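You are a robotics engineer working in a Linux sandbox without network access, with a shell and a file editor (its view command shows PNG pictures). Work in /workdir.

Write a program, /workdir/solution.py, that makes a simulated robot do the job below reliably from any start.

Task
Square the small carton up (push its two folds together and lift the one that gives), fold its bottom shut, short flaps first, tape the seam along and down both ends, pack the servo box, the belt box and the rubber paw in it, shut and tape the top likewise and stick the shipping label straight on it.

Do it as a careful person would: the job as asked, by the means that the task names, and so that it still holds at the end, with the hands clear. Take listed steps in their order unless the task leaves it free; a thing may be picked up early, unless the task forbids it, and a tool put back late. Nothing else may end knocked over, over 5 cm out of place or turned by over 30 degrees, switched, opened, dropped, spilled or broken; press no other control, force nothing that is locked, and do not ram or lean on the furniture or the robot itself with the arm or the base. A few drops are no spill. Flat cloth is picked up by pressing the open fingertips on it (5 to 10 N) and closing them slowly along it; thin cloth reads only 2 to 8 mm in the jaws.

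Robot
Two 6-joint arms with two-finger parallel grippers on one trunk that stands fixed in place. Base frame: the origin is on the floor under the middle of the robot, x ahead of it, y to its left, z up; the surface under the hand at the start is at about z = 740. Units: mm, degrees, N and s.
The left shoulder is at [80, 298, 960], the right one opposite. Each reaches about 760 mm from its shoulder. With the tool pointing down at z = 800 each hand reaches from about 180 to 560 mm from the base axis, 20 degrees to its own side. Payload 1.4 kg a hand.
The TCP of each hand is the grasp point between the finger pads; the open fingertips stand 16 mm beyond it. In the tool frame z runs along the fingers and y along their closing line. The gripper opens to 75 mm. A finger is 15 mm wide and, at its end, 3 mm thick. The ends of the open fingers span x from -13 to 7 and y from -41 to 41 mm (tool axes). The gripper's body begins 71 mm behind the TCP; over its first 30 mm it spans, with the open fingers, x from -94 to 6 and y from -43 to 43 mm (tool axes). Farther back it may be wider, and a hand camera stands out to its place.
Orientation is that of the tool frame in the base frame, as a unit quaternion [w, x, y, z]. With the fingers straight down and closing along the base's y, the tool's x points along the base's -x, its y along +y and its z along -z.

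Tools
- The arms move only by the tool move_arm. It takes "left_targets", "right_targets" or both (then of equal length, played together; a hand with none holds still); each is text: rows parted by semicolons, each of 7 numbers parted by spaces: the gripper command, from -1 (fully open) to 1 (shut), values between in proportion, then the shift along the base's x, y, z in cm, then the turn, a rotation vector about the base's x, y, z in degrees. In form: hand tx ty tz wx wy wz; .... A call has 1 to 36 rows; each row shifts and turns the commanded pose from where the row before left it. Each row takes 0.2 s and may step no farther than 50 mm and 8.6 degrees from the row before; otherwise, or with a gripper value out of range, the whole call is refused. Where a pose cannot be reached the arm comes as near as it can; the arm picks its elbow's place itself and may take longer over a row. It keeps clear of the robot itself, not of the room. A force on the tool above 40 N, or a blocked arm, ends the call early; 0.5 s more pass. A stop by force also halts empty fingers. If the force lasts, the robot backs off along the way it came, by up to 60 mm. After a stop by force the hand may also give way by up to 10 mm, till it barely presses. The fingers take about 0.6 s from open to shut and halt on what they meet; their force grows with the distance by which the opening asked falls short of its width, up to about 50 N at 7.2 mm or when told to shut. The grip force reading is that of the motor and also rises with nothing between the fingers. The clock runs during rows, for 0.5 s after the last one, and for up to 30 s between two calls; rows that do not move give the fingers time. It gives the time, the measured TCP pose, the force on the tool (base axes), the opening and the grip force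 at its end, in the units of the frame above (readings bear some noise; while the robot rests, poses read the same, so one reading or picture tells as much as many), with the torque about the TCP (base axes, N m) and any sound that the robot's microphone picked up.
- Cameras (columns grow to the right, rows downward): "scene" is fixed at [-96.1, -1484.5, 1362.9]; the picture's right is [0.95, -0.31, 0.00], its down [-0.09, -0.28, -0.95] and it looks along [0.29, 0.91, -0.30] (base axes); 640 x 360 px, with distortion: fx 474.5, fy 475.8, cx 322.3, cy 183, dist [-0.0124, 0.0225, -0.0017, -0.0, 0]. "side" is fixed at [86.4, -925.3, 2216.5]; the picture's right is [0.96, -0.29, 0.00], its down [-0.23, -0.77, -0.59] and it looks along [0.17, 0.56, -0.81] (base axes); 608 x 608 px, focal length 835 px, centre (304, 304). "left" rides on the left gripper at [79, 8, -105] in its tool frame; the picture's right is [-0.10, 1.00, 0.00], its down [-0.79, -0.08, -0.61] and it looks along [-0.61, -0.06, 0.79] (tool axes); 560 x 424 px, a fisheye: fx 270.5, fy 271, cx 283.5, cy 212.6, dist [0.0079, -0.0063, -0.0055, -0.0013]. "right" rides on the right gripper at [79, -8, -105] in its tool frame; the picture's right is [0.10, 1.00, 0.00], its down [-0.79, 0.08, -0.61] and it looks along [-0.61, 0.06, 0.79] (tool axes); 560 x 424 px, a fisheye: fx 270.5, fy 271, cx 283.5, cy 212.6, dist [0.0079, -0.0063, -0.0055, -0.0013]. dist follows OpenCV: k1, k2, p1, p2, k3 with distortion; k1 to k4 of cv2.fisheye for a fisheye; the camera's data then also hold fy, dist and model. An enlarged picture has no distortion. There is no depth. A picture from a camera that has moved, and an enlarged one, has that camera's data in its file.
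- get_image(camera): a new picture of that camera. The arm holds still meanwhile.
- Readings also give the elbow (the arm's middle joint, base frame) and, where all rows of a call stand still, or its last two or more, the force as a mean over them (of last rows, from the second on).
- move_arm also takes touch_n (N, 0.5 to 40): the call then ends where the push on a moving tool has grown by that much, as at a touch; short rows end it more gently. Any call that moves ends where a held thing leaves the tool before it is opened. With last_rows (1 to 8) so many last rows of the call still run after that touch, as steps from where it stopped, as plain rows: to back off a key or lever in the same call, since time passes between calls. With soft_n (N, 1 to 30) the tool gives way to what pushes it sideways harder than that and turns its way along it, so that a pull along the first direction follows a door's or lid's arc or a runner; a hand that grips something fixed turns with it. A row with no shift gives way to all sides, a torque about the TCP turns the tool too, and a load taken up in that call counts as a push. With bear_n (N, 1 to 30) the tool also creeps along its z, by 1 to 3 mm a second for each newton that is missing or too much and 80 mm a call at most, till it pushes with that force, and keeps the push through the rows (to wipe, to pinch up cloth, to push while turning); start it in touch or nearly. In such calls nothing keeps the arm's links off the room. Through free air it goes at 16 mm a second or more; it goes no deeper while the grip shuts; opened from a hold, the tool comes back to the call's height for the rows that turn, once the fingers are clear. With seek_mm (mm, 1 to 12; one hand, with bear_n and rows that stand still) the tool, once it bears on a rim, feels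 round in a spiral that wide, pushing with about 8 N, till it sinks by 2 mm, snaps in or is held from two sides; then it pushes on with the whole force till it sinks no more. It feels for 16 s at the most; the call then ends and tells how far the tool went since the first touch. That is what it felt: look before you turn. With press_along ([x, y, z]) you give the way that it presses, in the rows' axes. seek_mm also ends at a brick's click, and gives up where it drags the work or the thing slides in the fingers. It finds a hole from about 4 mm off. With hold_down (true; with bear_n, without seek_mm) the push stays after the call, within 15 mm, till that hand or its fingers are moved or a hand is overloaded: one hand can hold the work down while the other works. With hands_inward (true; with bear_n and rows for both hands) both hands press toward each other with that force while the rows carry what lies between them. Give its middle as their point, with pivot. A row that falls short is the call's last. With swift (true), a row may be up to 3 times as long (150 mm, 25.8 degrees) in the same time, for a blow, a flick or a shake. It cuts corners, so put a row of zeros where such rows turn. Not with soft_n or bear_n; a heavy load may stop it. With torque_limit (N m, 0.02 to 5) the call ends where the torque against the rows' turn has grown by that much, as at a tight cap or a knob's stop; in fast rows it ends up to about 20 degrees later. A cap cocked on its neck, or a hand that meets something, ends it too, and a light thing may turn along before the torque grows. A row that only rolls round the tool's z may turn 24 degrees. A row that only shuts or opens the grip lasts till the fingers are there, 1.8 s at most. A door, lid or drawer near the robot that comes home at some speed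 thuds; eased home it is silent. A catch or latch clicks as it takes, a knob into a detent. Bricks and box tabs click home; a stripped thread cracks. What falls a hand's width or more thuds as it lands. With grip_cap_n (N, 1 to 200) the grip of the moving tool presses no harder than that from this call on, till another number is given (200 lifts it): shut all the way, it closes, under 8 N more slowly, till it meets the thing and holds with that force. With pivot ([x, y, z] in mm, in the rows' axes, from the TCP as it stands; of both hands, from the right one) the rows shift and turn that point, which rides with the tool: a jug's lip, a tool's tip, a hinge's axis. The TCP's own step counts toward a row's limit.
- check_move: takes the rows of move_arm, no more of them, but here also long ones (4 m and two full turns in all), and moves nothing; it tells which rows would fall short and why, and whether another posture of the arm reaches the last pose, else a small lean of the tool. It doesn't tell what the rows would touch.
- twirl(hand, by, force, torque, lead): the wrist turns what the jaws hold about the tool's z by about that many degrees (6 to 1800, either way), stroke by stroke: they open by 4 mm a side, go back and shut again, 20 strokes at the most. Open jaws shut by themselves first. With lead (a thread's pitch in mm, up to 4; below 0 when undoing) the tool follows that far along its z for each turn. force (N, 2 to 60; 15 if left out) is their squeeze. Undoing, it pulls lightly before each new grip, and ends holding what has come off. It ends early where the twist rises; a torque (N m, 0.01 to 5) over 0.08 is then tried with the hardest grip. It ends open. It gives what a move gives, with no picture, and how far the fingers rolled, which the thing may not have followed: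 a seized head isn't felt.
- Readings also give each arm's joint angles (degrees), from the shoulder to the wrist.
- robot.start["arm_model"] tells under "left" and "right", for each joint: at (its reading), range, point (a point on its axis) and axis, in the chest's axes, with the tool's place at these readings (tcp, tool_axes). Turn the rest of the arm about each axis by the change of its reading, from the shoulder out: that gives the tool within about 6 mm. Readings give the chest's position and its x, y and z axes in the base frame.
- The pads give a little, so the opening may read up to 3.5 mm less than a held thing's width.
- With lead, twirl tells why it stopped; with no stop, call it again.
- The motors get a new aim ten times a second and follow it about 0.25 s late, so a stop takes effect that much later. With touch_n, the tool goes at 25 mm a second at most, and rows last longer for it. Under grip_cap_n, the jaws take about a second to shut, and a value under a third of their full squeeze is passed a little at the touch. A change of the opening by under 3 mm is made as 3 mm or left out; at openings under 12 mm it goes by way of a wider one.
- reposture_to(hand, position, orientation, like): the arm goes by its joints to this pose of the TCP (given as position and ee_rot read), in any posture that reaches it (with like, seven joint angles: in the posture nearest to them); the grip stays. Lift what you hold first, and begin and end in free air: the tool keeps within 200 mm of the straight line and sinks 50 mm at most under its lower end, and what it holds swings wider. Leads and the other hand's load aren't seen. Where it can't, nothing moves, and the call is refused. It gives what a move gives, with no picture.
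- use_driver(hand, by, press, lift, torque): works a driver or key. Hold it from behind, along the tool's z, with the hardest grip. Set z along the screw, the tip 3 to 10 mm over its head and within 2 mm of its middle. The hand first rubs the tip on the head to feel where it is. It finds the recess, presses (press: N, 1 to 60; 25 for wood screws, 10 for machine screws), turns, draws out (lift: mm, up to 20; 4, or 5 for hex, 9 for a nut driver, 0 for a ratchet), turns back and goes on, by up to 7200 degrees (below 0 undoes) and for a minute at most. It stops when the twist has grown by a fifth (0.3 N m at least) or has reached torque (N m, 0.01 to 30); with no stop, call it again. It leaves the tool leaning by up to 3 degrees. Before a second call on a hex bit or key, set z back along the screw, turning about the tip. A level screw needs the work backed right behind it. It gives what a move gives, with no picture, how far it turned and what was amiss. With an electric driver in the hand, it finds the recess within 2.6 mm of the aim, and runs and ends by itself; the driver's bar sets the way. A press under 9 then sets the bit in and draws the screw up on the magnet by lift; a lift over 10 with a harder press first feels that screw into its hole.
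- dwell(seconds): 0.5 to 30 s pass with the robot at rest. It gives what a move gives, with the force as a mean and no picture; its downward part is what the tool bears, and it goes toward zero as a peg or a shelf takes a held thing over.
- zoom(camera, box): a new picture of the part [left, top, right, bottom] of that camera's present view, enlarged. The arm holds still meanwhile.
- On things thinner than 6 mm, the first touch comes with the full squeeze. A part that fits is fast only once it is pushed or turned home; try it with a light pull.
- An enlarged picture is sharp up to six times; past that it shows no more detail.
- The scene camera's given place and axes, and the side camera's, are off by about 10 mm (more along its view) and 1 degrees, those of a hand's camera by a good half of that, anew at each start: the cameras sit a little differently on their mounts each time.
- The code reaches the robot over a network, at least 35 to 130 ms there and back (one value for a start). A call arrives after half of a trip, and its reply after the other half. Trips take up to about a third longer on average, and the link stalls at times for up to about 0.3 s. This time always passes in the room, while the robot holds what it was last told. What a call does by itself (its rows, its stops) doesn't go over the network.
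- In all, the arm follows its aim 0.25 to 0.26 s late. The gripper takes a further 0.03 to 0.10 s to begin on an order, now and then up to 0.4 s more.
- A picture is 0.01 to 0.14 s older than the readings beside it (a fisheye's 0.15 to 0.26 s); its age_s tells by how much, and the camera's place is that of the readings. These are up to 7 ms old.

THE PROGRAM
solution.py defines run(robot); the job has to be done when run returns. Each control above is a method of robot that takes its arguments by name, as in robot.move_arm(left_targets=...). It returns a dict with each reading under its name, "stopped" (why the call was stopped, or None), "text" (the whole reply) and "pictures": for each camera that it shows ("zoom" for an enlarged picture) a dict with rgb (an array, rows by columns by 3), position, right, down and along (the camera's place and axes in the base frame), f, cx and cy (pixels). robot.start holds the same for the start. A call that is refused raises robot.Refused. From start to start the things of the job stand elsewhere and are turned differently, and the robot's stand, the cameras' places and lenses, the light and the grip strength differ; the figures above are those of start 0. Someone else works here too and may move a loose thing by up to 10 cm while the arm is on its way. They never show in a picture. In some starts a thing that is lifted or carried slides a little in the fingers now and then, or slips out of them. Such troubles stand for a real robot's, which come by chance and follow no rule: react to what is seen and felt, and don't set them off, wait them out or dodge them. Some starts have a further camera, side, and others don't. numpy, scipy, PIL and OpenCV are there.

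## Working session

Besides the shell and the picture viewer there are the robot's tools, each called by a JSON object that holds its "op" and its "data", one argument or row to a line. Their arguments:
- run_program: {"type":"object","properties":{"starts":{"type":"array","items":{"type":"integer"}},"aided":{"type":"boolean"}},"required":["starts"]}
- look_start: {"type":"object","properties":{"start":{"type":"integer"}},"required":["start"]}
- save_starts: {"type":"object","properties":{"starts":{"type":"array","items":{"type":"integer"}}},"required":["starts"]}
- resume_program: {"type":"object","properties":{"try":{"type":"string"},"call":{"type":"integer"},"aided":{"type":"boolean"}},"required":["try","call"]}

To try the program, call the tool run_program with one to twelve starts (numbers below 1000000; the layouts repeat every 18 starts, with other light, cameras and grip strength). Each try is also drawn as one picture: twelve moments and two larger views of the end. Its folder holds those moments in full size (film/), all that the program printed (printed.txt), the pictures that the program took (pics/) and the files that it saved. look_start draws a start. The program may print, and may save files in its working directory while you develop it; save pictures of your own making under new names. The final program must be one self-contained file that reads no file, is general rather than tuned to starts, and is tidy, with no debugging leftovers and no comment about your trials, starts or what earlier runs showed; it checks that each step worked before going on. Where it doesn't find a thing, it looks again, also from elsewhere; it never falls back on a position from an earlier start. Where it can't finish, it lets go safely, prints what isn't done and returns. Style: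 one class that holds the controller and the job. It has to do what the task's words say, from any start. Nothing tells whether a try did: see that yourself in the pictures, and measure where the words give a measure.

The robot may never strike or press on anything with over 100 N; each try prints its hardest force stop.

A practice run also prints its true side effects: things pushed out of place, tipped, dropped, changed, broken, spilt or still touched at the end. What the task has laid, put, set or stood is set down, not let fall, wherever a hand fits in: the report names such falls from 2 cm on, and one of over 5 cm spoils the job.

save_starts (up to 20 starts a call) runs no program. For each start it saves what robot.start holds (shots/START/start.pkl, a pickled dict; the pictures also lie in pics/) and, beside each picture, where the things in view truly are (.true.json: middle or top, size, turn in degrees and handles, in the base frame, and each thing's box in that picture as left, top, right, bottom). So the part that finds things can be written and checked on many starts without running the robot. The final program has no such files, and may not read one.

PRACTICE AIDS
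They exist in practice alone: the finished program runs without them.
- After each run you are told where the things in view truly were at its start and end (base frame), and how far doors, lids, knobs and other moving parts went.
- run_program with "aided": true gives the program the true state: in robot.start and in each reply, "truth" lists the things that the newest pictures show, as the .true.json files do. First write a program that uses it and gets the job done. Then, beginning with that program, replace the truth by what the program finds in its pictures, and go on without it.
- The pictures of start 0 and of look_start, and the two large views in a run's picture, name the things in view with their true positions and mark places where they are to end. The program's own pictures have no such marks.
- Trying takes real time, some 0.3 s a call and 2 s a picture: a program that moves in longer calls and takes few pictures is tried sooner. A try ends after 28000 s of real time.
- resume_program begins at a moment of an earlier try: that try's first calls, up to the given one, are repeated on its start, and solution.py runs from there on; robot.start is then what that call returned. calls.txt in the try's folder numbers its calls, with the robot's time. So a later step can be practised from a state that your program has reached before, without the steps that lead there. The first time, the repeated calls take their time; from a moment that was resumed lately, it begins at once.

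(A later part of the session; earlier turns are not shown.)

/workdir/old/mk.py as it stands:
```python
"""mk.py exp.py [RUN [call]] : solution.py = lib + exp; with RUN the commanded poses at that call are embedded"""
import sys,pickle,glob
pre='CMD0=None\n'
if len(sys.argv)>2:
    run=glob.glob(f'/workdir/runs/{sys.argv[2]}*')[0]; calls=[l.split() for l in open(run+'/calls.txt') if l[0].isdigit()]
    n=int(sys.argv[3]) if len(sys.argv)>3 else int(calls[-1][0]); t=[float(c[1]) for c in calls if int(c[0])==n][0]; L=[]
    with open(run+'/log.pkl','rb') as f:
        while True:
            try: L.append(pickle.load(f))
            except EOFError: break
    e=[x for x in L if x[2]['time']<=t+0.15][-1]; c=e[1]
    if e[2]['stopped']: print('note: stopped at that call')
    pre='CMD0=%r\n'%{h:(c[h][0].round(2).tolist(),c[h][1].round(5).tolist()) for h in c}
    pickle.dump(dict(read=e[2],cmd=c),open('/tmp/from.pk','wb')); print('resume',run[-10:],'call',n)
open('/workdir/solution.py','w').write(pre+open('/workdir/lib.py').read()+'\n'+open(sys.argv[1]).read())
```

```bash
cd /workdir && sed -n 291,520p src/f_job.py; cat mk.py dev.py devx.py n.sh
```

```text
        if pinched:
            self.drive(gain=0, right=[aim(*row) for row in course])
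            start = course[-1][:4]
            self.drive(5, gain=0, right=aim(*start, 1))
            self.carton = Carton(*start[:3], *carton[3:5], False, carton.shut)
        self.grip('right', 30)
        self.drive(15, gain=0, right=aim(*start, 1, 55, min(lean, 5) if pinched else lean))

    def stand_up(self):
        """Roll the lying carton up, so that the end to be worked on is on top."""
        def roll():
            start, goal = vec(*self.carton[:3]), np.r_[self.bench - (8, 12), PACK_YAW if self.carton.shut else -150]
            self.carry(32, [(*start + share * (goal - start), angle, lift)
                            for share, angle, lift in ((0.06, 75, 10), (0.45, 45, 22), (0.75, 20, 22), (1, 0, 16))])
        self.insist(lambda: not self.carton.lying, lambda: self.swing_tube() if self.carton.yaw < -60 else roll(), tries=5)

    def turn_to(self, yaw):
        """Bring the standing carton to the bench with this heading."""
        def turn():
            start = vec(*self.carton[:3])
            self.carry(-15, [(*start + share * (goal - start), 0, 10) for share in (0, 0.25, 0.5, 0.75, 1)])
        goal = np.r_[self.bench, yaw]
        self.insist(lambda: norm(goal[:2] - self.carton[:2]) < 22 and abs(yaw - yaw_of(square_frame(self.carton))) < 7, turn)

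    def tip_over(self):
        """Tip the carton on to a long wall, sliding it back on its edge to make room."""
        frame, height = square_frame(self.carton), top_of(self.carton)
        slides = grid(np.arange(-20, 51, 10), np.arange(-200, -129, 10), 0)
        far_end = grid(np.linspace(-115, 115, 7), (130 + height, 155 + height), 0)
        room = on_map(self.free_room, at(frame, *np.moveaxis(slides[:, None] + far_end, -1, 0))).min(-1)
        off_table = np.maximum(15 - on_map(self.edge_room, at(frame, *(slides + (-60, 77, 0)).T)), 0)
        too_near = np.maximum(240 - at(frame, *(slides + (-113, 8, 0)).T)[:, 0], 0)
        slide = slides[np.argmin(np.maximum(20 - room, 0) + off_table + 3 * too_near + norm(slides + 150 * Y) / 8)]
        self.clasp([np.r_[at(frame, *vec(0, 77, up) + share * slide + spin(X, -angle) @ vec(0, -134, height - 17)), yaw_of(frame)]
                    for angle, share, up in ((0, 0, 0), (10, 0, 0), (15, 0.5, 0), (21, 1, 0), (30, 1, -3), (42, 1, -3),
                                             (55, 1, -3), (70, 1, -3), (82, 1, 0), (90, 1, 0))], 42)
        x, y, _ = at(frame, *slide + (77 + middle_height(self.carton)) * Y)
        self.carton = Carton(x, y, yaw_of(frame), 90, np.zeros(4), True, True)

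    # ----------------------------------------------------------------------------------------------------- folding

    def flap_aims(self, flaps, angle, push, sink=2, up=0):
        """Aims for the shut fingertips of both hands on opposite flaps at an angle; they push inward, or outward if push < 0."""
        aims, frame = {}, square_frame(self.carton)
        for hand, flap in zip(HANDS, flaps):
            hinge = crease(self.carton, flap)
            inward = hinge.R[:, 0]
            if flaps == SHORT:
                side, radius, lean = frame.R[:, 1], 48, np.interp(angle, (0, 100), (15, 6))
                out, aside = np.interp(angle, (0, 80, 120, 150, 175), (8, 16, 11, 2, -7)), 1.3 * lean - 42
            else:
                side, radius, lean = frame.R[:, 0], 56, 35 if hand == 'left' else -10
                out, aside = np.interp(angle, (0, 80), (0, 12) if hand == 'left' else (20, 42)), 0
            normal = mix(inward, -Z, angle)
            point = hinge.p + radius * mix(Z, inward, angle) - sink * normal + aside * side + (1 + up) * Z
            R = jaw_axes(np.tan(np.radians(out)) * inward + np.tan(np.radians(lean)) * side - Z, inward, -side)
            aims[hand] = Aim(point, R, force=push * normal)
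        return aims

    def spread(self):
        """Bend the long flaps outward, so that the short ones pass between them."""
        self.opening = {hand: SHUT for hand in HANDS}
        self.travel(**self.flap_aims(LONG, 22, 0, -5, 45))
        for angle, push in ((22, 0), (5, 0), (-10, -5), (-20, -7), (-28, -7)):
            self.drive(**self.flap_aims(LONG, angle, push, -5))
        self.drive(gain=0, **self.flap_aims(LONG, 8, 0, -5))
        self.drive(15, gain=0, **self.flap_aims(LONG, 8, 0, -5, 50))
        self.carton = self.carton._replace(flaps=np.r_[self.carton.flaps[:2], -10, -10])

    def fold(self, flaps, angles, push, back, rest):
        """Fold two opposite flaps through the angles, so far that they spring back no farther than to `rest`."""
        start = min(-22, self.carton.flaps[list(flaps)].min() - 12)
        self.opening = {hand: SHUT for hand in HANDS}
        self.travel(**self.flap_aims(flaps, start, 0, up=50))
        self.drive(**self.flap_aims(flaps, start, 0))
        for angle in angles:
            share = np.interp(angle, (0, 13, 50, 90, 120, 160), (0, 0.9, 1, 0.85, 0.65, 0.7))
            self.drive(**self.flap_aims(flaps, angle, share * push))
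        self.wait(3)
        for angle in back:
            self.lag = {hand: lag / 2 for hand, lag in self.lag.items()}
            self.drive(gain=0, **self.flap_aims(flaps, angle, 0, 12))
        self.drive(15, gain=0, **self.flap_aims(flaps, back[-1], 0, 25, 45))
        self.carton = self.carton._replace(flaps=np.where(np.isin(range(4), flaps), rest, self.carton.flaps))

    def fold_short_flaps(self):
        def fold():
            self.spread()
            self.fold(SHORT, [*range(0, 151, 15), 162, 172], 6.2, (150, 130, 110, 85, 60), 96)
        self.insist(lambda: self.carton.flaps[:2].min() > 86, fold)

    def fold_long_flaps(self):
        self.insist(lambda: self.carton.flaps[2:].min() > 38,
                    lambda: self.fold(LONG, [*range(0, 76, 15), 86], 7.1, (65, 45), 46))

    # ------------------------------------------------------------------------------------------------------ taping

    def press_shut(self):
        """Press both long flaps down with the left hand's two fingertips, and keep them so."""
        frame, top = square_frame(self.carton), top_of(self.carton)
        R = jaw_axes(way(frame, 0.7, 0, -1), frame.R[:, 1], -frame.R[:, 0])
        self.opening['left'] = OPEN
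        self.travel(left=Aim(at(frame, -40, 0, top + 80), R))
        self.settle(left=Aim(at(frame, -40, 0, top + 62), R))
        for height, force, opening in ((47, 0, OPEN), (30, 6, OPEN), (15, 10, 60), (5, 13, 38), (1, 15, 30)):
            self.opening['left'] = opening
            self.drive(gain=0.4, left=Aim(at(frame, -40, 0, top + height), R, force=-force * Z))
        self.carton = self.carton._replace(flaps=np.full(4, 90.0))

    def hold_flap(self):
        """Move the left hand off the seam, to hold the carton by one of its flaps."""
        frame, top = square_frame(self.carton), top_of(self.carton)
        R = jaw_axes(way(frame, 0.45, -0.8, -1), frame.R[:, 1], -frame.R[:, 0])
        self.withdraw('left', back=0, up=24)
        self.opening['left'] = SHUT
        self.drive(15, gain=0, left=Aim(at(frame, -60, 55, top + 25), R))
        for height, force in ((10, 0), (1, 8), (1, 14)):
            self.drive(gain=0.4, left=Aim(at(frame, -60, 55, top + height), R, force=-force * Z))

    def run_tape(self, held):
        """Roll the tape up the near end wall, along the seam and down the far wall, and cut it. Tells whether all was heard."""
        frame, top = square_frame(self.carton), top_of(self.carton)

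        def aim(x, z, lean, press=0, facing=0, drag=0):
            normal = frame.R @ mix(X, Z, facing)
            pose = Pose(at(frame, x, 0, top + z), frame.R @ spin(-Y, lean) @ stack(-Z, X, -Y))
            return self.gun_aim(held, pose, ROLLER, drag * frame.R @ mix(Z, -X, facing) - press * normal, 1, normal * bool(press))

        def roll(*where, step=5, gain=0.5, **how):
            self.drive(step, 4, gain, gain, right=aim(*where, **how))

        def stick(*where, **how):
            for press in (3, 5, 6, 7):
                roll(*where, press, **how)
                if 'rip' in self.heard:
                    return press + 1
            raise RuntimeError('the tape does not take hold')
        self.travel(right=aim(165, 10, -5))
        held = self.gun_in_hand(held)
        for x, gain in ((145, 0.7), (135, 0.5), (130, 0.3)):
            roll(x, -30, -5, step=10, gain=gain)
        free = self.lag['right'][:3].copy()
        press = stick(120, -30, -5)
        for z in (-17, -8):
            roll(118, z, -5, press, drag=2)
        roll(118, -5, -5, 2, gain=0)
        self.lag['right'][:3] = free
        roll(114, 12, -5, gain=0, drag=1)
        roll(96, 12, -5, gain=0.3, facing=90, drag=1)
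        roll(94, 7, -5, 9, 90, 1)
        roll(75, 7, -5, 9, 90, 2)
        self.hold_flap()
        for x, lean in ((50, 8), (22, 20), (-8, 32), (-40, 42), (-70, 50), (-90, 52), (-100, 52)):
            roll(x, 7, lean, 9, 90, 2, step=8)
        self.lag['right'][:3] = free
        roll(-104, 11, 52, gain=0)
        roll(-130, 11, 52, gain=0.3, facing=90, drag=1)
        for x, z in ((-132, -15), (-128, -17)):
            roll(x, z, 52, gain=0.3, facing=180, drag=1)
        press = stick(-122, -18, 52, facing=180, drag=1)
        for z in (-33, -53):
            roll(-122, z, 52, press, 180, 2)
        for lean in range(47, 20, -5):
            roll(-122, -53, lean, 3, 180)
            if 'snap' in self.heard:
                break
        cut = 'snap' in self.heard
        self.drive(10, gain=0, right=[aim(-150, -45, lean), aim(-160, 45, lean)])
        return cut

    def tape(self):
        def put_back():
            self.travel(right=self.gun_at(TAPE_GRIP, place, 120))
            self.lay_gun(TAPE_GRIP, place)

        def once():
            nonlocal place, taped
            self.press_shut()
            self.see_carton()
            self.take_gun(TAPE_GRIP)
            place, self.put_back = self.gun, put_back
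            self.drive(15, gain=0, right=[self.gun_at(TAPE_GRIP, place, height) for height in (5, 120)])
            taped = self.run_tape(TAPE_GRIP)
            self.withdraw('left', up=60)
            put_back()
        place, taped = None, False
        self.insist(lambda: taped, once)

    # ----------------------------------------------------------------------------------------------------- the job

    def steps(self):
        def shut(end):
            return [(f'turn the carton to shut its {end}', lambda: self.turn_to(WORK_YAW)),
                    (f'fold the short flaps of the {end}', self.fold_short_flaps),
                    (f'fold the long flaps of the {end}', self.fold_long_flaps),
                    (f'tape the {end}', self.tape)]
        return [('survey the table', self.survey), ('lay the tape gun ready', self.park_gun),
                ('lay the flat carton out', self.lay_out), ('square the carton up', self.square_up),
                ('stand it on its top', self.stand_up), *shut('bottom'),
                ('tip the carton over', lambda: self.insist(lambda: self.carton.lying, self.tip_over)),
                ('stand it on its bottom', self.stand_up), ('turn it for packing', lambda: self.turn_to(PACK_YAW)),
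                *shut('top'), ('put the tape gun back', self.return_gun)]

    def work(self):
        steps = self.steps()
        for number, (name, step) in enumerate(steps):
            try:
                step()
            except (RuntimeError, self.robot.Refused) as trouble:
                print(f'Could not {name}: {trouble}. Not done: {"; ".join(name for name, _ in steps[number:])}.')
                self.let_go()
                return
        print('The carton is packed, taped and labelled.')


def run(robot):
    Packer(robot).work()
"""mk.py [final] [to=N] [from=RUN:STEP] [x=extra.py] [key=value] : builds solution.py"""
import sys,glob,base64,zlib,pickle,os
src=''.join(open(f).read() for f in sorted(glob.glob('/workdir/src/*.py')))
if 'final' not in sys.argv:
    O=dict(a.split('=',1) for a in sys.argv[1:] if '=' in a); O={k:int(v) if v.isdigit() else v for k,v in O.items()}
    if 'from' in O:
        r,k=O['from'].split(':'); run=glob.glob(f'/workdir/runs/{r}*')[0]; b=open(f'{run}/state_{k}.pk','rb').read(); O['state']=base64.b64encode(zlib.compress(b)).decode()
        print('resume',os.path.basename(run),'call',pickle.loads(b)['_n'],'t',pickle.loads(b)['reading']['time'])
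    src+=f'\n\nOPT = {O!r}\n'+open('/workdir/dev.py').read()+open('/workdir/devx.py').read()+(open('/workdir/'+O['x']).read() if 'x' in O else '')
    src+='''
def run(robot):
    d = Dev(robot)
    try: d.work()
    finally: d.index = getattr(d, 'end', 0); d.save('end'); note('end call', d.robot.n, 't', d.reading['time'], 'cpu', round(time.process_time()))
'''
open('/workdir/solution.py','w').write(src); compile(src,'solution.py','exec')


# ======================= development wrapper (never part of the final program) =======================
import base64, pickle, time, traceback, zlib
np.set_printoptions(precision=1, suppress=True, linewidth=200)
def enc(o):
    if isinstance(o, tuple) and hasattr(o, '_fields'): return {'__nt': type(o).__name__, 'v': [enc(x) for x in o]}
    if isinstance(o, SimpleNamespace): return {'__ns': enc(vars(o))}
    if isinstance(o, dict): return {k: enc(v) for k, v in o.items()}
    if isinstance(o, (list, tuple)): return type(o)(enc(x) for x in o)
    return o
def dec(o):
    if isinstance(o, dict):
        if '__nt' in o: return globals()[o['__nt']](*[dec(x) for x in o['v']])
        if '__ns' in o: return SimpleNamespace(**dec(o['__ns']))
        return {k: dec(v) for k, v in o.items()}
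    if isinstance(o, (list, tuple)): return type(o)(dec(x) for x in o)
    return o
def dump(name, o):
    with open(name, 'ab') as f: pickle.dump(enc(o), f)
class Proxy:
    def __init__(s, robot): s.r = robot; s.start = robot.start; s.Refused = robot.Refused; s.n = 0; s.truth = {}; s.fresh = []; s.up(robot.start); s.tag = ''
    def up(s, r):
        if r.get('truth') is not None:
            s.fresh = r['truth']
            for t in r['truth']: s.truth[t['name'].replace('small carton ', '')] = t
    def __getattr__(s, name):
        def call(**k):
            r = getattr(s.r, name)(**k); s.n += 1; s.up(r); s.last = r
            dump('calls.pk', dict(n=s.n, name=name, tag=s.tag, args=k, reply={a: b for a, b in r.items() if a not in ('pictures', 'truth')}))
            return r
        return call
def note(*a):
    with open('notes.txt', 'a') as f: print(*a, file=f)
class Base(Packer):
    def __init__(s, robot):
        robot = Proxy(robot)
        if 'right_position' not in robot.start: robot.start = robot.r.dwell(seconds=0.5); extra = 1
        else: extra = 0
        super().__init__(robot); s.index = 0
        if OPT.get('state'):
            st = dec(pickle.loads(zlib.decompress(base64.b64decode(OPT['state'])))); robot.n = st.pop('_n') + extra; robot.truth = st.pop('_truth'); s.__dict__.update(st)
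    def save(s, name):
        st = {k: v for k, v in vars(s).items() if k not in ('robot', 'views', 'points')}; st['reading'] = {k: v for k, v in s.reading.items() if k not in ('pictures', 'truth')}
        st['_n'] = s.robot.n; st['_truth'] = s.robot.truth; dump(f'state_{name}.pk', st)
    def picture(s, hand, **k):
        v = super().picture(hand, **k)
        dump('views.pk', dict(n=s.robot.n, tag=s.robot.tag, view={k: x for k, x in vars(v).items() if k not in ('rgb', 'tint')} | {'clear': cv2.imencode('.png', v.clear)[1]}, truth=s.robot.fresh, carton=s.carton)); v.n = s.robot.n
        return v
    def shot(s, name, target=None, w=100, cam='scene'):
        """a debugging picture from a fixed camera"""
        if OPT.get('dry'): return
        if 'fixed' not in vars(s): s.fixed = {}
        if cam not in s.fixed: s.fixed[cam] = {k: v for k, v in s.robot.get_image(camera=cam)['pictures'][cam].items() if k != 'rgb'}
        c = s.fixed[cam]; d = (vec(420, -70, 850) if target is None else target) - c['position']; W, H = (640, 360) if cam == 'scene' else (608, 608)
        u = vec(d @ c['right'], d @ c['down']) / (d @ c['along']) * c['f'] + (c['cx'], c['cy']); w = min(W / 2, w * c['f'] / (d @ c['along']) * 3.3); b = np.r_[u - (w, w * H / W), u + (w, w * H / W)]
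        b[[0, 2]] += max(0, -b[0]) - max(0, b[2] - W); b[[1, 3]] += max(0, -b[1]) - max(0, b[3] - H)
        cv2.imwrite(f'{s.robot.n:03d}_{name}.jpg', s.robot.zoom(camera=cam, box=[int(x) for x in np.clip(b, 0, [W, H, W, H])])['pictures']['zoom']['rgb'][:, :, ::-1]); note(s.robot.n, name, s.true_line())
    def true_line(s):
        T = s.robot.truth; g = lambda k: round(T[k]['now']) if k in T else '?'; c = T.get('small carton', {})
        return f"wall {g('left wall')} " + ' '.join(e[0] + ' ' + ' '.join(str(g(f'{w} {e} flap')) for w in ('left', 'right', 'front', 'back')) for e in ('bottom', 'top')) + f" {c.get('centre')} {c.get('yaw')} {c.get('tilt')}"
    def steps(s):
        def wrapped(i, name, step):
            def go():
                s.robot.tag = name; s.index = i; s.save(str(i)); note(f'== {i} {name} call {s.robot.n} t {s.reading["time"]} cpu {time.process_time():.0f}')
                try: return step()
                except BaseException: note(traceback.format_exc()); raise
            return go
        L = [(n, wrapped(i, n, f)) for i, (n, f) in enumerate(super().steps())]
        s.end = min(len(L), OPT.get('to', 99) + 1)
        return L[s.index:s.end]
def true_numbers(T, c):
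    """the carton's numbers from truth, for the posture that c claims"""
    t = T['small carton']; g = lambda k: T[k]['now'] if k in T else np.nan
    a = next((v for v in (g('left wall'), g('right wall'), 180 - g('back wall')) if not np.isnan(v)), 90); F = on_table(*t['centre'][:2], t['yaw'])
    if not c.shut: p = at(F, 76 * cosd(a), 0 if c.lying else 76.75 * sind(a), 0); fl = [g(f'{w} bottom flap') for w in ('left', 'right', 'front', 'back')]
    else: a = 180 - a; p = at(F, -76 * cosd(a), 0 if c.lying else -76.75 * sind(a), 0); fl = [g(f'{w} top flap') for w in ('left', 'right', 'back', 'front')]
    return np.r_[p[:2], t['yaw'], a, fl]
def fmt(a): return ' '.join(f'{x:.0f}' for x in a)
class Dev(Base):
    def calibrate(s, views):
        points = super().calibrate(views); dump('survey.pk', dict(errors=s.errors, points=points, poses=[(v.n, v.p, v.R) for v in views])); return points
    def take_stock(s, *a):
        super().take_stock(*a); note('bench', s.bench, 'gun', s.gun, 'carton', fmt(s.carton[:3]))
    def fit_carton(s, views, *a, **k):
        before = s.carton; t = time.process_time(); score = super().fit_carton(views, *a, **k); n = carton_numbers(s.carton)
        dump('fits.pk', dict(views=[v.n for v in views], before=before, after=s.carton, score=score, truth=dict(s.robot.truth), tag=s.robot.tag, wood=s.wood))
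        tr = f' true {fmt(true_numbers(s.robot.truth, s.carton))} z {s.robot.truth["small carton"]["centre"][2]:.0f}' if 'small carton' in s.robot.truth else ''
        note(s.robot.n, f'  carton {score:.2f} guess {fmt(carton_numbers(before))} fit {fmt(n)}{tr} {time.process_time() - t:.1f}s'); return score
    def fit_gun(s, views, *a):
        ok = super().fit_gun(views, *a); t = s.robot.truth.get('red tape gun'); note(s.robot.n, '  gun', ok, fmt(s.gun), t and (t['centre'], t['yaw'], t['tilt'])); return ok
    def gun_in_hand(s, held):
        h = super().gun_in_hand(held); note(s.robot.n, '  in hand', h.p - held.p, rotvec(h.R @ held.R.T), h is held); return h
    def drive(s, *a, **k):
        try: m = super().drive(*a, **k)
        except BaseException as e:
            with open('moves.txt', 'a') as f: print(s.robot.n, 'FAILED', e, file=f)
            raise
        with open('moves.txt', 'a') as f:
            fr = sys._getframe(1); fr = fr.f_back if fr.f_code.co_name in ('settle', 'roll', 'swing') else fr
            print(s.robot.n, fr.f_code.co_name, *[f"| {h[0]} at {fmt(at(s.pose(h), *(k[h][-1] if isinstance(k[h], list) else k[h]).tip))} miss {fmt(m[h])} lag {fmt(s.lag[h])} F {fmt(s.reading[h + '_wrist_force'])} w {s.width(h):.1f}" for h in m], s.heard, file=f)
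        return m
    def steps(s):
        def shown(i, name, step):
            def go():
                try: step()
                finally:
                    if OPT.get('shots', 1): s.shot(f's{s.index}')
            return go
        return [(n, shown(i, n, f)) for i, (n, f) in enumerate(super().steps())]
import sys
#!/bin/bash
# n.sh [run] : notes of the newest run
d=/workdir/runs/$(ls -t /workdir/runs | grep "^$1" | head -1); grep -v "^  \|^Trace\|^$" $d/notes.txt | cut -c1-${2:-180}
```

{"op": "resume_program", "data": {
  "try": "059_start2",
  "call": 151,
  "aided": true
}}

```text
start 2: the program ran to its end; ended at 696 s after 199 calls; force stops 0; side effects: none; picture: runs/060_start2/film.png
truly, at the start (base frame, mm): small carton middle [511.0, -93.0, 742.0], turned -179.0 degrees; servo box middle [440.0, 171.0, 764.0], turned 150.0 degrees; small carton inside top [510.0, -51.0, 818.0], turned -179.0 degrees; belt box middle [352.0, 130.0, 761.0], turned 145.0 degrees; rubber paw middle [352.0, 226.0, 764.0], turned -33.0 degrees; shipping label middle [552.0, 205.0, 815.0], turned -90.0 degrees; small carton back wall middle [361.0, -97.0, 751.0], turned to 178.0 degrees (shut 90.0, open 0.0); small carton right top flap middle [328.0, -180.0, 744.0], turned to -0.0 degrees (shut 90.0, open 0.0); small carton back top flap middle [363.0, -183.0, 751.0], turned to 0.0 degrees (shut 90.0, open 0.0); small carton right bottom flap middle [324.0, -15.0, 744.0], turned to -0.0 degrees (shut 90.0, open 0.0); small carton back bottom flap middle [359.0, -10.0, 751.0], turned to 0.0 degrees (shut 90.0, open 0.0); small carton front top flap middle [513.0, -179.0, 742.0], turned to 0.0 degrees (shut 90.0, open 0.0); small carton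 front bottom flap middle [509.0, -7.0, 742.0], turned to 0.0 degrees (shut 90.0, open 0.0); small carton left wall middle [546.0, -92.0, 748.0], turned to 2.0 degrees (shut 90.0, open 0.0); small carton left top flap middle [548.0, -175.0, 748.0], turned to 0.0 degrees (shut 90.0, open 0.0); small carton left bottom flap middle [544.0, -10.0, 748.0], turned to 0.0 degrees (shut 90.0, open 0.0)
truly, at the end (base frame, mm): small carton middle [272.0, -221.0, 864.0], turned -26.0 degrees; servo box middle [440.0, 171.0, 764.0], turned 150.0 degrees; small carton inside top [306.0, -152.0, 906.0], turned -26.0 degrees; belt box middle [352.0, 130.0, 761.0], turned 145.0 degrees; rubber paw middle [352.0, 226.0, 764.0], turned -33.0 degrees; shipping label middle [552.0, 205.0, 815.0], turned -90.0 degrees; small carton front bottom flap middle [281.0, -204.0, 946.0], turned to 28.6 degrees (shut 90.0, open 0.0); small carton left bottom flap middle [240.0, -119.0, 903.0], turned to 97.6 degrees (shut 90.0, open 0.0); small carton back bottom flap middle [340.0, -83.0, 950.0], turned to 0.2 degrees (shut 90.0, open 0.0); small carton left wall middle [206.0, -102.0, 864.0], turned to 90.0 degrees (shut 90.0, open 0.0); small carton back wall middle [340.0, -83.0, 864.0], turned to 90.0 degrees (shut 90.0, open 0.0); small carton right bottom flap middle [373.0, -184.0, 903.0], turned to 98.5 degrees (shut 90.0, open 0.0); small carton left top flap middle [206.0, -102.0, 782.0], turned to 0.0 degrees (shut 90.0, open 0.0); small carton right wall middle [407.0, -201.0, 864.0], turned to 90.0 degrees (shut 90.0, open 0.0); small carton front top flap middle [273.0, -220.0, 778.0], turned to 1.3 degrees (shut 90.0, open 0.0); small carton back top flap middle [340.0, -82.0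, 778.0], turned to -0.5 degrees (shut 90.0, open 0.0)
truly, parts that move: small carton back wall turns from 90 (shut) to 0 (open) degrees: 178 at the start, 45 to 178 on the way, 90 at the end; small carton right top flap turns from 90 (shut) to 0 (open) degrees: -0 at the start, -0 to -0 on the way, -0 at the end; small carton back top flap turns from 90 (shut) to 0 (open) degrees: 0 at the start, -7.6 to 3 on the way, -0.5 at the end; small carton right bottom flap turns from 90 (shut) to 0 (open) degrees: -0 at the start, -1.6 to 170 on the way, 98.5 at the end; small carton back bottom flap turns from 90 (shut) to 0 (open) degrees: 0 at the start, -12.7 to 17.3 on the way, 0.2 at the end; small carton front top flap turns from 90 (shut) to 0 (open) degrees: 0 at the start, -1.8 to 9.9 on the way, 1.3 at the end; small carton front bottom flap turns from 90 (shut) to 0 (open) degrees: 0 at the start, -27.2 to 66.7 on the way, 28.6 at the end; small carton left wall turns from 90 (shut) to 0 (open) degrees: 2 at the start, 2 to 135.1 on the way, 90 at the end
a move ended early: stopped in row 2 (left hand): the held thing left the tool; the commanded pose is now the measured one; looking again
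the tape does not take hold; looking again
the tape does not take hold; looking again
Could not tape the bottom: 3 tries did not do it. Not done: tape the bottom.
```

```bash
cd /workdir && ./n.sh; ls runs/060_start2; cut -c1-200 runs/060_start2/moves.txt | sed -n 1,75p
```

```text
== 5 turn the carton to shut its bottom call 151 t 341.7 cpu 0
166   carton 0.23 guess 430 -115 -39 81 3 2 -0 3 fit 435 -114 -49 91 3 4 1 5 true 434 -125 -51 90 1 1 0 0 z 864 0.4s
180   carton 0.23 guess 430 -115 -39 91 3 4 1 5 fit 428 -113 -40 90 3 4 2 1 true 429 -124 -41 90 1 0 0 0 z 864 0.4s
181 s5 wall 90 b 1 0 0 0 t 0 0 1 0 [379.0, -182.0, 864.0] -41.0 90
== 6 fold the short flaps of the bottom call 181 t 387.7 cpu 1
217   carton 0.28 guess 428 -113 -40 90 96 96 -10 -10 fit 425 -116 -45 91 97 100 -10 -3 true 423 -128 -47 90 98 99 -10 -1 z 864 0.4s
218 s6 wall 90 b 98 99 -10 -1 t 0 0 1 0 [367.0, -181.0, 864.0] -47.0 90
== 7 fold the long flaps of the bottom call 218 t 454.6 cpu 2
236   carton 0.08 guess 425 -116 -45 91 97 100 46 46 fit 425 -116 -45 91 97 100 46 46 true 375 -185 -30 87 98 99 38 5 z 864 0.3s
240   carton 0.24 guess 425 -116 -45 91 97 100 46 46 fit 378 -175 -29 87 97 98 40 44 true 375 -185 -30 87 98 99 38 5 z 864 0.6s
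241 s7 wall 87 b 98 99 38 5 t 0 0 1 0 [334.0, -250.0, 864.0] -30.0 90
== 8 tape the bottom call 241 t 494.6 cpu 3
256   carton 0.26 guess 378 -175 -29 87 97 98 40 44 fit 406 -139 -32 86 96 100 28 44 true 401 -151 -34 87 98 99 29 4 z 864 0.3s
267   carton 0.18 guess 406 -139 -32 86 90 90 90 90 fit 387 -151 -29 85 91 91 87 91 true 392 -161 -35 87 131 99 29 2 z 864 0.2s
269   gun True 475 -596 30 ([458.0, -608.0, 769.0], 28.0, 0)
277   in hand [0.4 0.  2.7] [ 0.  -0.3  0. ] False
298   carton 0.10 guess 387 -151 -29 85 91 91 87 91 fit 387 -151 -29 85 91 91 87 91 true 325 -113 -35 88 98 99 29 2 z 864 0.3s
302   carton 0.18 guess 387 -151 -29 85 91 91 87 91 fit 327 -103 -33 86 93 96 84 93 true 325 -113 -35 88 98 99 29 2 z 864 0.5s
314   carton 0.19 guess 327 -103 -33 86 90 90 90 90 fit 307 -138 -27 89 90 94 86 89 true 306 -152 -28 87 98 99 29 7 z 864 0.2s
316   gun True 474 -595 30 ([457.0, -607.0, 769.0], 28.0, 0)
325   in hand [0.3 0.  2.7] [ 0.  -0.3  0. ] False
347   carton 0.15 guess 307 -138 -27 89 90 94 86 89 fit 308 -145 -31 84 89 93 93 94 true 290 -165 -36 92 98 99 28 -7 z 873 0.3s
RuntimeError: 3 tries did not do it
348 s8 wall 92 b 98 99 28 -7 t 0 0 0 -1 [248.0, -229.0, 873.0] -36.0 80
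end call 350 t 695.7 cpu 6
180_s5.jpg
217_s6.jpg
240_s7.jpg
347_s8.jpg
calls.pk
calls.txt
film
film.png
fits.pk
moves.txt
notes.txt
pics
printed.txt
solution.py
state_5.pk
state_6.pk
state_7.pk
state_8.pk
state_end.pk
views.pk
153 carry | r at 327 -150 971 miss 0 -2 -1 lag 0 -1 -1 -1 2 -0 F -0 0 1 w 40.0 
154 carry | r at 329 -150 968 miss -2 -2 2 lag -1 -3 1 -3 5 -0 F 2 2 1 w 40.0 
155 carry | r at 325 -153 970 miss 2 1 -0 lag 0 -2 0 -4 7 -0 F -3 -2 -2 w 40.0 
156 carry | r at 328 -153 975 miss -1 1 -5 lag -1 -2 -3 -4 7 -0 F 0 -0 1 w 40.0 
157 carry | r at 328 -152 971 miss -1 0 -1 lag -2 -2 -4 -4 7 -0 F -0 1 1 w 40.0 
159 carry | r at 502 -202 980 miss -2 3 0 lag -2 -2 -4 -4 7 -0 F -5 -1 -3 w 2.7 
160 carry | r at 503 -201 975 miss -4 2 -4 lag -2 -2 -4 -4 7 -0 F -3 -1 0 w 2.7 
162 carry | r at 501 -199 961 miss -2 0 10 lag -2 -2 -4 -4 7 -0 F -2 0 -2 w 29.5 
168 carry | r at 490 -212 972 miss -2 1 -2 lag -1 1 -2 0 1 -0 F -4 -1 -3 w 40.0 
169 carry | r at 490 -210 972 miss -1 0 -2 lag -2 1 -4 0 1 -0 F -1 -0 0 w 40.0 
170 carry | r at 489 -211 971 miss -1 1 -1 lag -3 1 -4 1 1 -0 F 2 1 2 w 40.0 
171 carry | r at 488 -211 971 miss -0 1 -1 lag -3 2 -5 1 1 -0 F 2 -0 1 w 40.0 
173 carry | r at 500 -200 978 miss -0 -0 2 lag -3 2 -5 1 1 -0 F -6 -2 -4 w 2.7 
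174 carry | r at 501 -200 970 miss -1 -1 1 lag -3 2 -5 1 1 -0 F 1 0 1 w 2.7 
176 carry | r at 500 -197 961 miss -0 -4 10 lag -3 2 -5 1 1 -0 F -0 -0 -1 w 29.5 
184 spread | l at 463 -75 966 miss -3 2 -3 lag -1 1 -1 0 0 0 F 1 -1 0 w 0.0 | r at 400 -153 969 miss -4 0 -6 lag -2 0 -3 0 0 0 F 0 0 2 w 0.0 
185 spread | l at 470 -65 966 miss 1 4 3 lag -1 3 -0 0 0 0 F 0 -0 -1 w 0.0 | r at 387 -160 968 miss -1 -4 1 lag -2 -2 -3 0 0 0 F -1 0 -0 w 0.0 
186 spread | l at 482 -46 967 miss -3 -4 2 lag -2 1 1 0 0 0 F -3 -5 0 w 0.0 | r at 374 -175 966 miss 2 -0 3 lag -1 -2 -1 0 0 0 F 3 3 0 w 0.0 
187 spread | l at 486 -41 965 miss 0 -2 2 lag -2 -0 2 0 0 0 F -1 -7 1 w 0.0 | r at 366 -185 961 miss 3 2 6 lag 0 -1 2 0 0 0 F 6 5 3 w 0.0 
188 spread | l at 486 -39 965 miss 5 2 -0 lag 0 1 2 0 0 0 F -5 -5 0 w 0.0 | r at 365 -189 959 miss 0 1 5 lag 0 -1 5 0 0 0 F 5 6 0 w 0.0 
189 spread | l at 471 -62 974 miss -3 -1 -7 lag 0 1 2 0 0 0 F -4 5 -3 w 0.0 | r at 388 -166 973 miss -1 3 -6 lag 0 -1 5 0 0 0 F -3 -0 -1 w 0.0 
190 spread | l at 472 -64 1032 miss -3 0 -14 lag 0 1 2 0 0 0 F -4 3 -3 w 0.0 | r at 390 -164 1024 miss -2 2 -6 lag 0 -1 5 0 0 0 F -3 -0 -2 w 0.0 
193 fold | l at 316 -47 956 miss -4 2 -3 lag -2 1 -1 0 0 0 F 3 -4 1 w 0.0 | r at 517 -215 961 miss -3 1 -8 lag -1 0 -4 0 0 0 F 1 1 1 w 0.0 
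194 fold | l at 327 -58 964 miss -1 1 -7 lag -2 1 -5 0 0 0 F -3 6 -2 w 0.0 | r at 505 -204 950 miss -4 1 7 lag -3 1 -1 0 0 0 F 2 -0 1 w 0.0 
195 fold | l at 337 -66 962 miss -2 -0 -6 lag -3 1 -8 0 0 0 F -2 1 2 w 0.0 | r at 486 -195 950 miss 4 -2 6 lag -1 0 3 0 0 0 F 8 -3 1 w 0.0 
196 fold | l at 343 -70 959 miss 0 -5 -7 lag -3 -1 -12 0 0 0 F -4 2 5 w 0.0 | r at 483 -193 949 miss -4 3 2 lag -3 2 4 0 0 0 F 6 -4 2 w 0.0 
197 fold | l at 351 -78 950 miss -1 -5 -5 lag -4 -3 -14 0 0 0 F -3 4 7 w 0.0 | r at 480 -190 945 miss -9 5 -1 lag -8 4 3 0 0 0 F 2 -6 2 w 0.0 
198 fold | l at 355 -88 941 miss 0 -1 -6 lag -4 -4 -17 0 0 0 F -1 0 7 w 0.0 | r at 474 -188 940 miss -10 6 -5 lag -13 7 1 0 0 0 F -2 -4 2 w 0.0 
199 fold | l at 358 -100 921 miss -1 6 2 lag -4 -1 -16 0 0 0 F 0 1 6 w 0.0 | r at 467 -181 925 miss -8 2 -2 lag -17 8 0 0 0 0 F -2 -3 2 w 0.0 
200 fold | l at 358 -101 906 miss 0 4 5 lag -4 1 -13 0 0 0 F 0 -1 5 w 0.0 | r at 463 -178 915 miss -8 -1 -4 lag -21 8 -2 0 0 0 F 5 -2 6 w 0.0 
201 fold | l at 354 -99 893 miss 3 2 6 lag -3 2 -10 0 0 0 F 1 -1 3 w 0.0 | r at 458 -177 899 miss -2 -4 -0 lag -22 6 -2 0 0 0 F 4 1 4 w 0.0 
202 fold | l at 352 -96 885 miss 2 2 2 lag -2 3 -9 0 0 0 F -1 1 3 w 0.0 | r at 456 -179 886 miss 3 -4 1 lag -20 4 -2 0 0 0 F 2 1 3 w 0.0 
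203 fold | l at 347 -91 875 miss 1 2 1 lag -1 3 -9 0 0 0 F -1 2 1 w 0.0 | r at 455 -186 873 miss 10 -2 4 lag -16 3 0 0 0 0 F 2 2 2 w 0.0 
204 fold | l at 340 -83 867 miss 0 -0 1 lag -1 3 -8 0 0 0 F -2 2 -0 w 0.0 | r at 462 -190 868 miss 10 -4 0 lag -11 1 0 0 0 0 F 0 3 2 w 0.0 
205 fold | l at 332 -77 863 miss 2 -1 1 lag -0 3 -8 0 0 0 F 2 -2 0 w 0.0 | r at 473 -199 862 miss 6 -1 2 lag -7 -0 1 0 0 0 F -0 4 1 w 0.0 
206 fold | l at 327 -74 863 miss -0 2 -1 lag -0 4 -8 0 0 0 F 2 -3 -0 w 0.0 | r at 481 -204 861 miss 4 -1 1 lag -5 -1 2 0 0 0 F -5 3 -0 w 0.0 
208 fold | l at 350 -93 875 miss -3 4 -1 lag -0 2 -4 0 0 0 F -1 2 -1 w 0.0 | r at 463 -187 879 miss 2 -2 -6 lag -3 -0 1 0 0 0 F 2 1 2 w 0.0 
209 fold | l at 358 -99 889 miss -3 3 -1 lag -0 1 -2 0 0 0 F 2 -3 1 w 0.0 | r at 457 -182 891 miss 0 -1 -4 lag -1 -0 0 0 0 0 F -6 -0 -1 w 0.0 
210 fold | l at 361 -99 904 miss -2 0 0 lag -0 0 -1 0 0 0 F 4 -5 2 w 0.0 | r at 454 -178 908 miss -0 -1 -4 lag -1 -0 0 0 0 0 F -7 -1 -2 w 0.0 
211 fold | l at 361 -96 928 miss -4 1 -3 lag -0 0 -1 0 0 0 F 2 -3 1 w 0.0 | r at 457 -179 919 miss -0 -0 6 lag -0 -0 0 0 0 0 F 4 1 -0 w 0.0 
212 fold | l at 354 -86 943 miss -3 -1 0 lag -0 0 -0 0 0 0 F 2 -3 0 w 0.0 | r at 468 -184 940 miss -1 -0 4 lag -0 -0 0 0 0 0 F -4 -0 -3 w 0.0 
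213 fold | l at 348 -82 1009 miss -2 -1 -9 lag -0 0 -0 0 0 0 F -4 6 -4 w 0.0 | r at 475 -189 993 miss -3 -0 7 lag -0 -0 0 0 0 0 F 0 1 -1 w 0.0 
221 fold | l at 497 -46 966 miss -3 1 -2 lag -1 1 -1 0 0 0 F 6 -5 3 w 0.0 | r at 357 -188 967 miss -2 1 -3 lag -1 0 -2 0 0 0 F 0 1 0 w 0.0 
222 fold | l at 484 -56 966 miss -4 -3 3 lag -4 -1 1 0 0 0 F 2 0 0 w 0.0 | r at 366 -176 968 miss 4 3 1 lag 1 2 -1 0 0 0 F -1 -1 -1 w 0.0 
223 fold | l at 466 -70 965 miss 3 -0 2 lag -2 -1 2 0 0 0 F 3 7 -1 w 0.0 | r at 385 -165 967 miss -5 3 1 lag -2 3 -1 0 0 0 F -3 -4 2 w 0.0 
224 fold | l at 464 -72 965 miss -5 -8 -2 lag -4 -5 1 0 0 0 F 8 2 4 w 0.0 | r at 393 -154 961 miss -3 2 2 lag -3 4 0 0 0 0 F -1 -5 4 w 0.0 
225 fold | l at 460 -77 956 miss -9 -11 -2 lag -9 -11 -0 0 0 0 F 8 2 4 w 0.0 | r at 399 -146 949 miss -1 3 5 lag -4 6 2 0 0 0 F -1 -4 4 w 0.0 
226 fold | l at 459 -80 943 miss -14 -15 -0 lag -16 -18 -0 0 0 0 F 4 6 5 w 0.0 | r at 400 -144 933 miss 4 7 10 lag -2 9 7 0 0 0 F 1 -4 5 w 0.0 
227 fold | l at 417 -109 918 miss 24 10 11 lag -4 -13 5 0 0 0 F 0 1 2 w 0.0 | r at 407 -135 922 miss 2 2 7 lag -1 10 11 0 0 0 F 2 -0 2 w 0.0 
228 fold | l at 421 -101 903 miss 18 1 16 lag 5 -13 14 0 0 0 F -1 1 -0 w 0.0 | r at 410 -131 918 miss 1 -1 1 lag -0 10 11 0 0 0 F 0 -0 4 w 0.0 
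230 fold | l at 448 -103 960 miss -2 10 -13 lag 2 -6 7 0 0 0 F -4 4 -2 w 0.0 | r at 405 -134 948 miss -1 -5 0 lag -0 5 6 0 0 0 F 2 1 0 w 0.0 
231 fold | l at 458 -90 967 miss -1 7 -6 lag 1 -3 3 0 0 0 F -2 0 -1 w 0.0 | r at 393 -144 962 miss -0 -5 -1 lag -0 2 3 0 0 0 F -3 -1 -2 w 0.0 
232 fold | l at 465 -82 1030 miss -2 6 -15 lag 1 -3 3 0 0 0 F -6 5 -4 w 0.0 | r at 388 -152 1015 miss -2 -4 1 lag -0 2 3 0 0 0 F 0 0 -1 w 0.0 
243 press_shut | l at 347 -156 978 miss -4 0 -0 lag -3 0 -0 0 0 0 F 3 -7 2 w 75.0 
244 press_shut | l at 345 -155 978 miss -2 -0 -0 lag -4 0 -0 0 0 0 F 1 -4 1 w 75.0 
245 press_shut | l at 343 -157 966 miss 0 1 -4 lag -4 1 -2 0 0 0 F 2 -3 1 w 75.0 
246 press_shut | l at 335 -155 937 miss 8 -1 8 lag -1 1 1 0 0 0 F -1 1 1 w 75.0 
247 press_shut | l at 331 -160 924 miss 13 4 6 lag 4 2 4 0 0 0 F 0 -3 7 w 60.2 
248 press_shut | l at 330 -162 926 miss 13 6 -6 lag 10 5 2 0 0 0 F -2 -3 12 w 36.5 
249 FAILED a move ended early: stopped in row 2 (left hand): the held thing left the tool; the commanded pose is now the measured one
251 withdraw | l at 319 -141 1015 miss -0 -8 2 lag 0 0 0 0 0 0 F -1 2 -1 w 46.5 
258 press_shut | l at 373 -109 975 miss 0 -8 3 lag 0 -6 2 0 0 0 F 2 -2 1 w 75.0 
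259 press_shut | l at 373 -113 977 miss -1 -3 0 lag -0 -9 2 0 0 0 F -2 3 -2 w 75.0 
260 press_shut | l at 373 -116 977 miss -1 -0 0 lag -1 -9 3 0 0 0 F -2 4 -2 w 75.0 
261 press_shut | l at 374 -117 964 miss -1 1 -1 lag -1 -9 2 0 0 0 F 2 -3 2 w 75.0 
262 press_shut | l at 368 -110 934 miss 5 -6 12 lag 1 -11 7 0 0 0 F -0 3 6 w 74.5 
263 press_shut | l at 358 -101 896 miss 15 -16 34 lag 7 -18 20 0 0 0 F 0 0 2 w 59.9 
264 press_shut | l at 357 -100 877 miss 16 -17 43 lag 13 -24 25 0 0 0 F -1 2 1 w 38.5 
265 press_shut | l at 360 -105 870 miss 12 -12 47 lag 18 -25 25 0 0 0 F -2 3 0 w 30.5 
270 take_gun | r at 450 -630 812 miss -4 0 -8 lag -3 0 -6 0 0 -0 F -2 3 0 w 62.0 
271 take_gun | r at 448 -630 805 miss -1 0 -1 lag -4 0 -7 0 1 -0 F 1 -1 2 w 62.0 
272 take_gun | r at 446 -631 763 miss -0 1 -1 lag -4 1 -8 0 1 -0 F -2 2 1 w 62.0 
274 once | r at 445 -628 867 miss 1 -2 15 lag -4 1 -8 0 1 -0 F 3 -4 -5 w 21.8 
278 run_tape | r at 511 -227 885 miss -0 0 0 lag -0 0 0 -0 -0 0 F 3 -1 -3 w 21.8 
279 run_tape | r at 501 -221 887 miss 1 -1 -1 lag 0 -0 -1 -0 -0 0 F 5 -3 -2 w 21.8 
```

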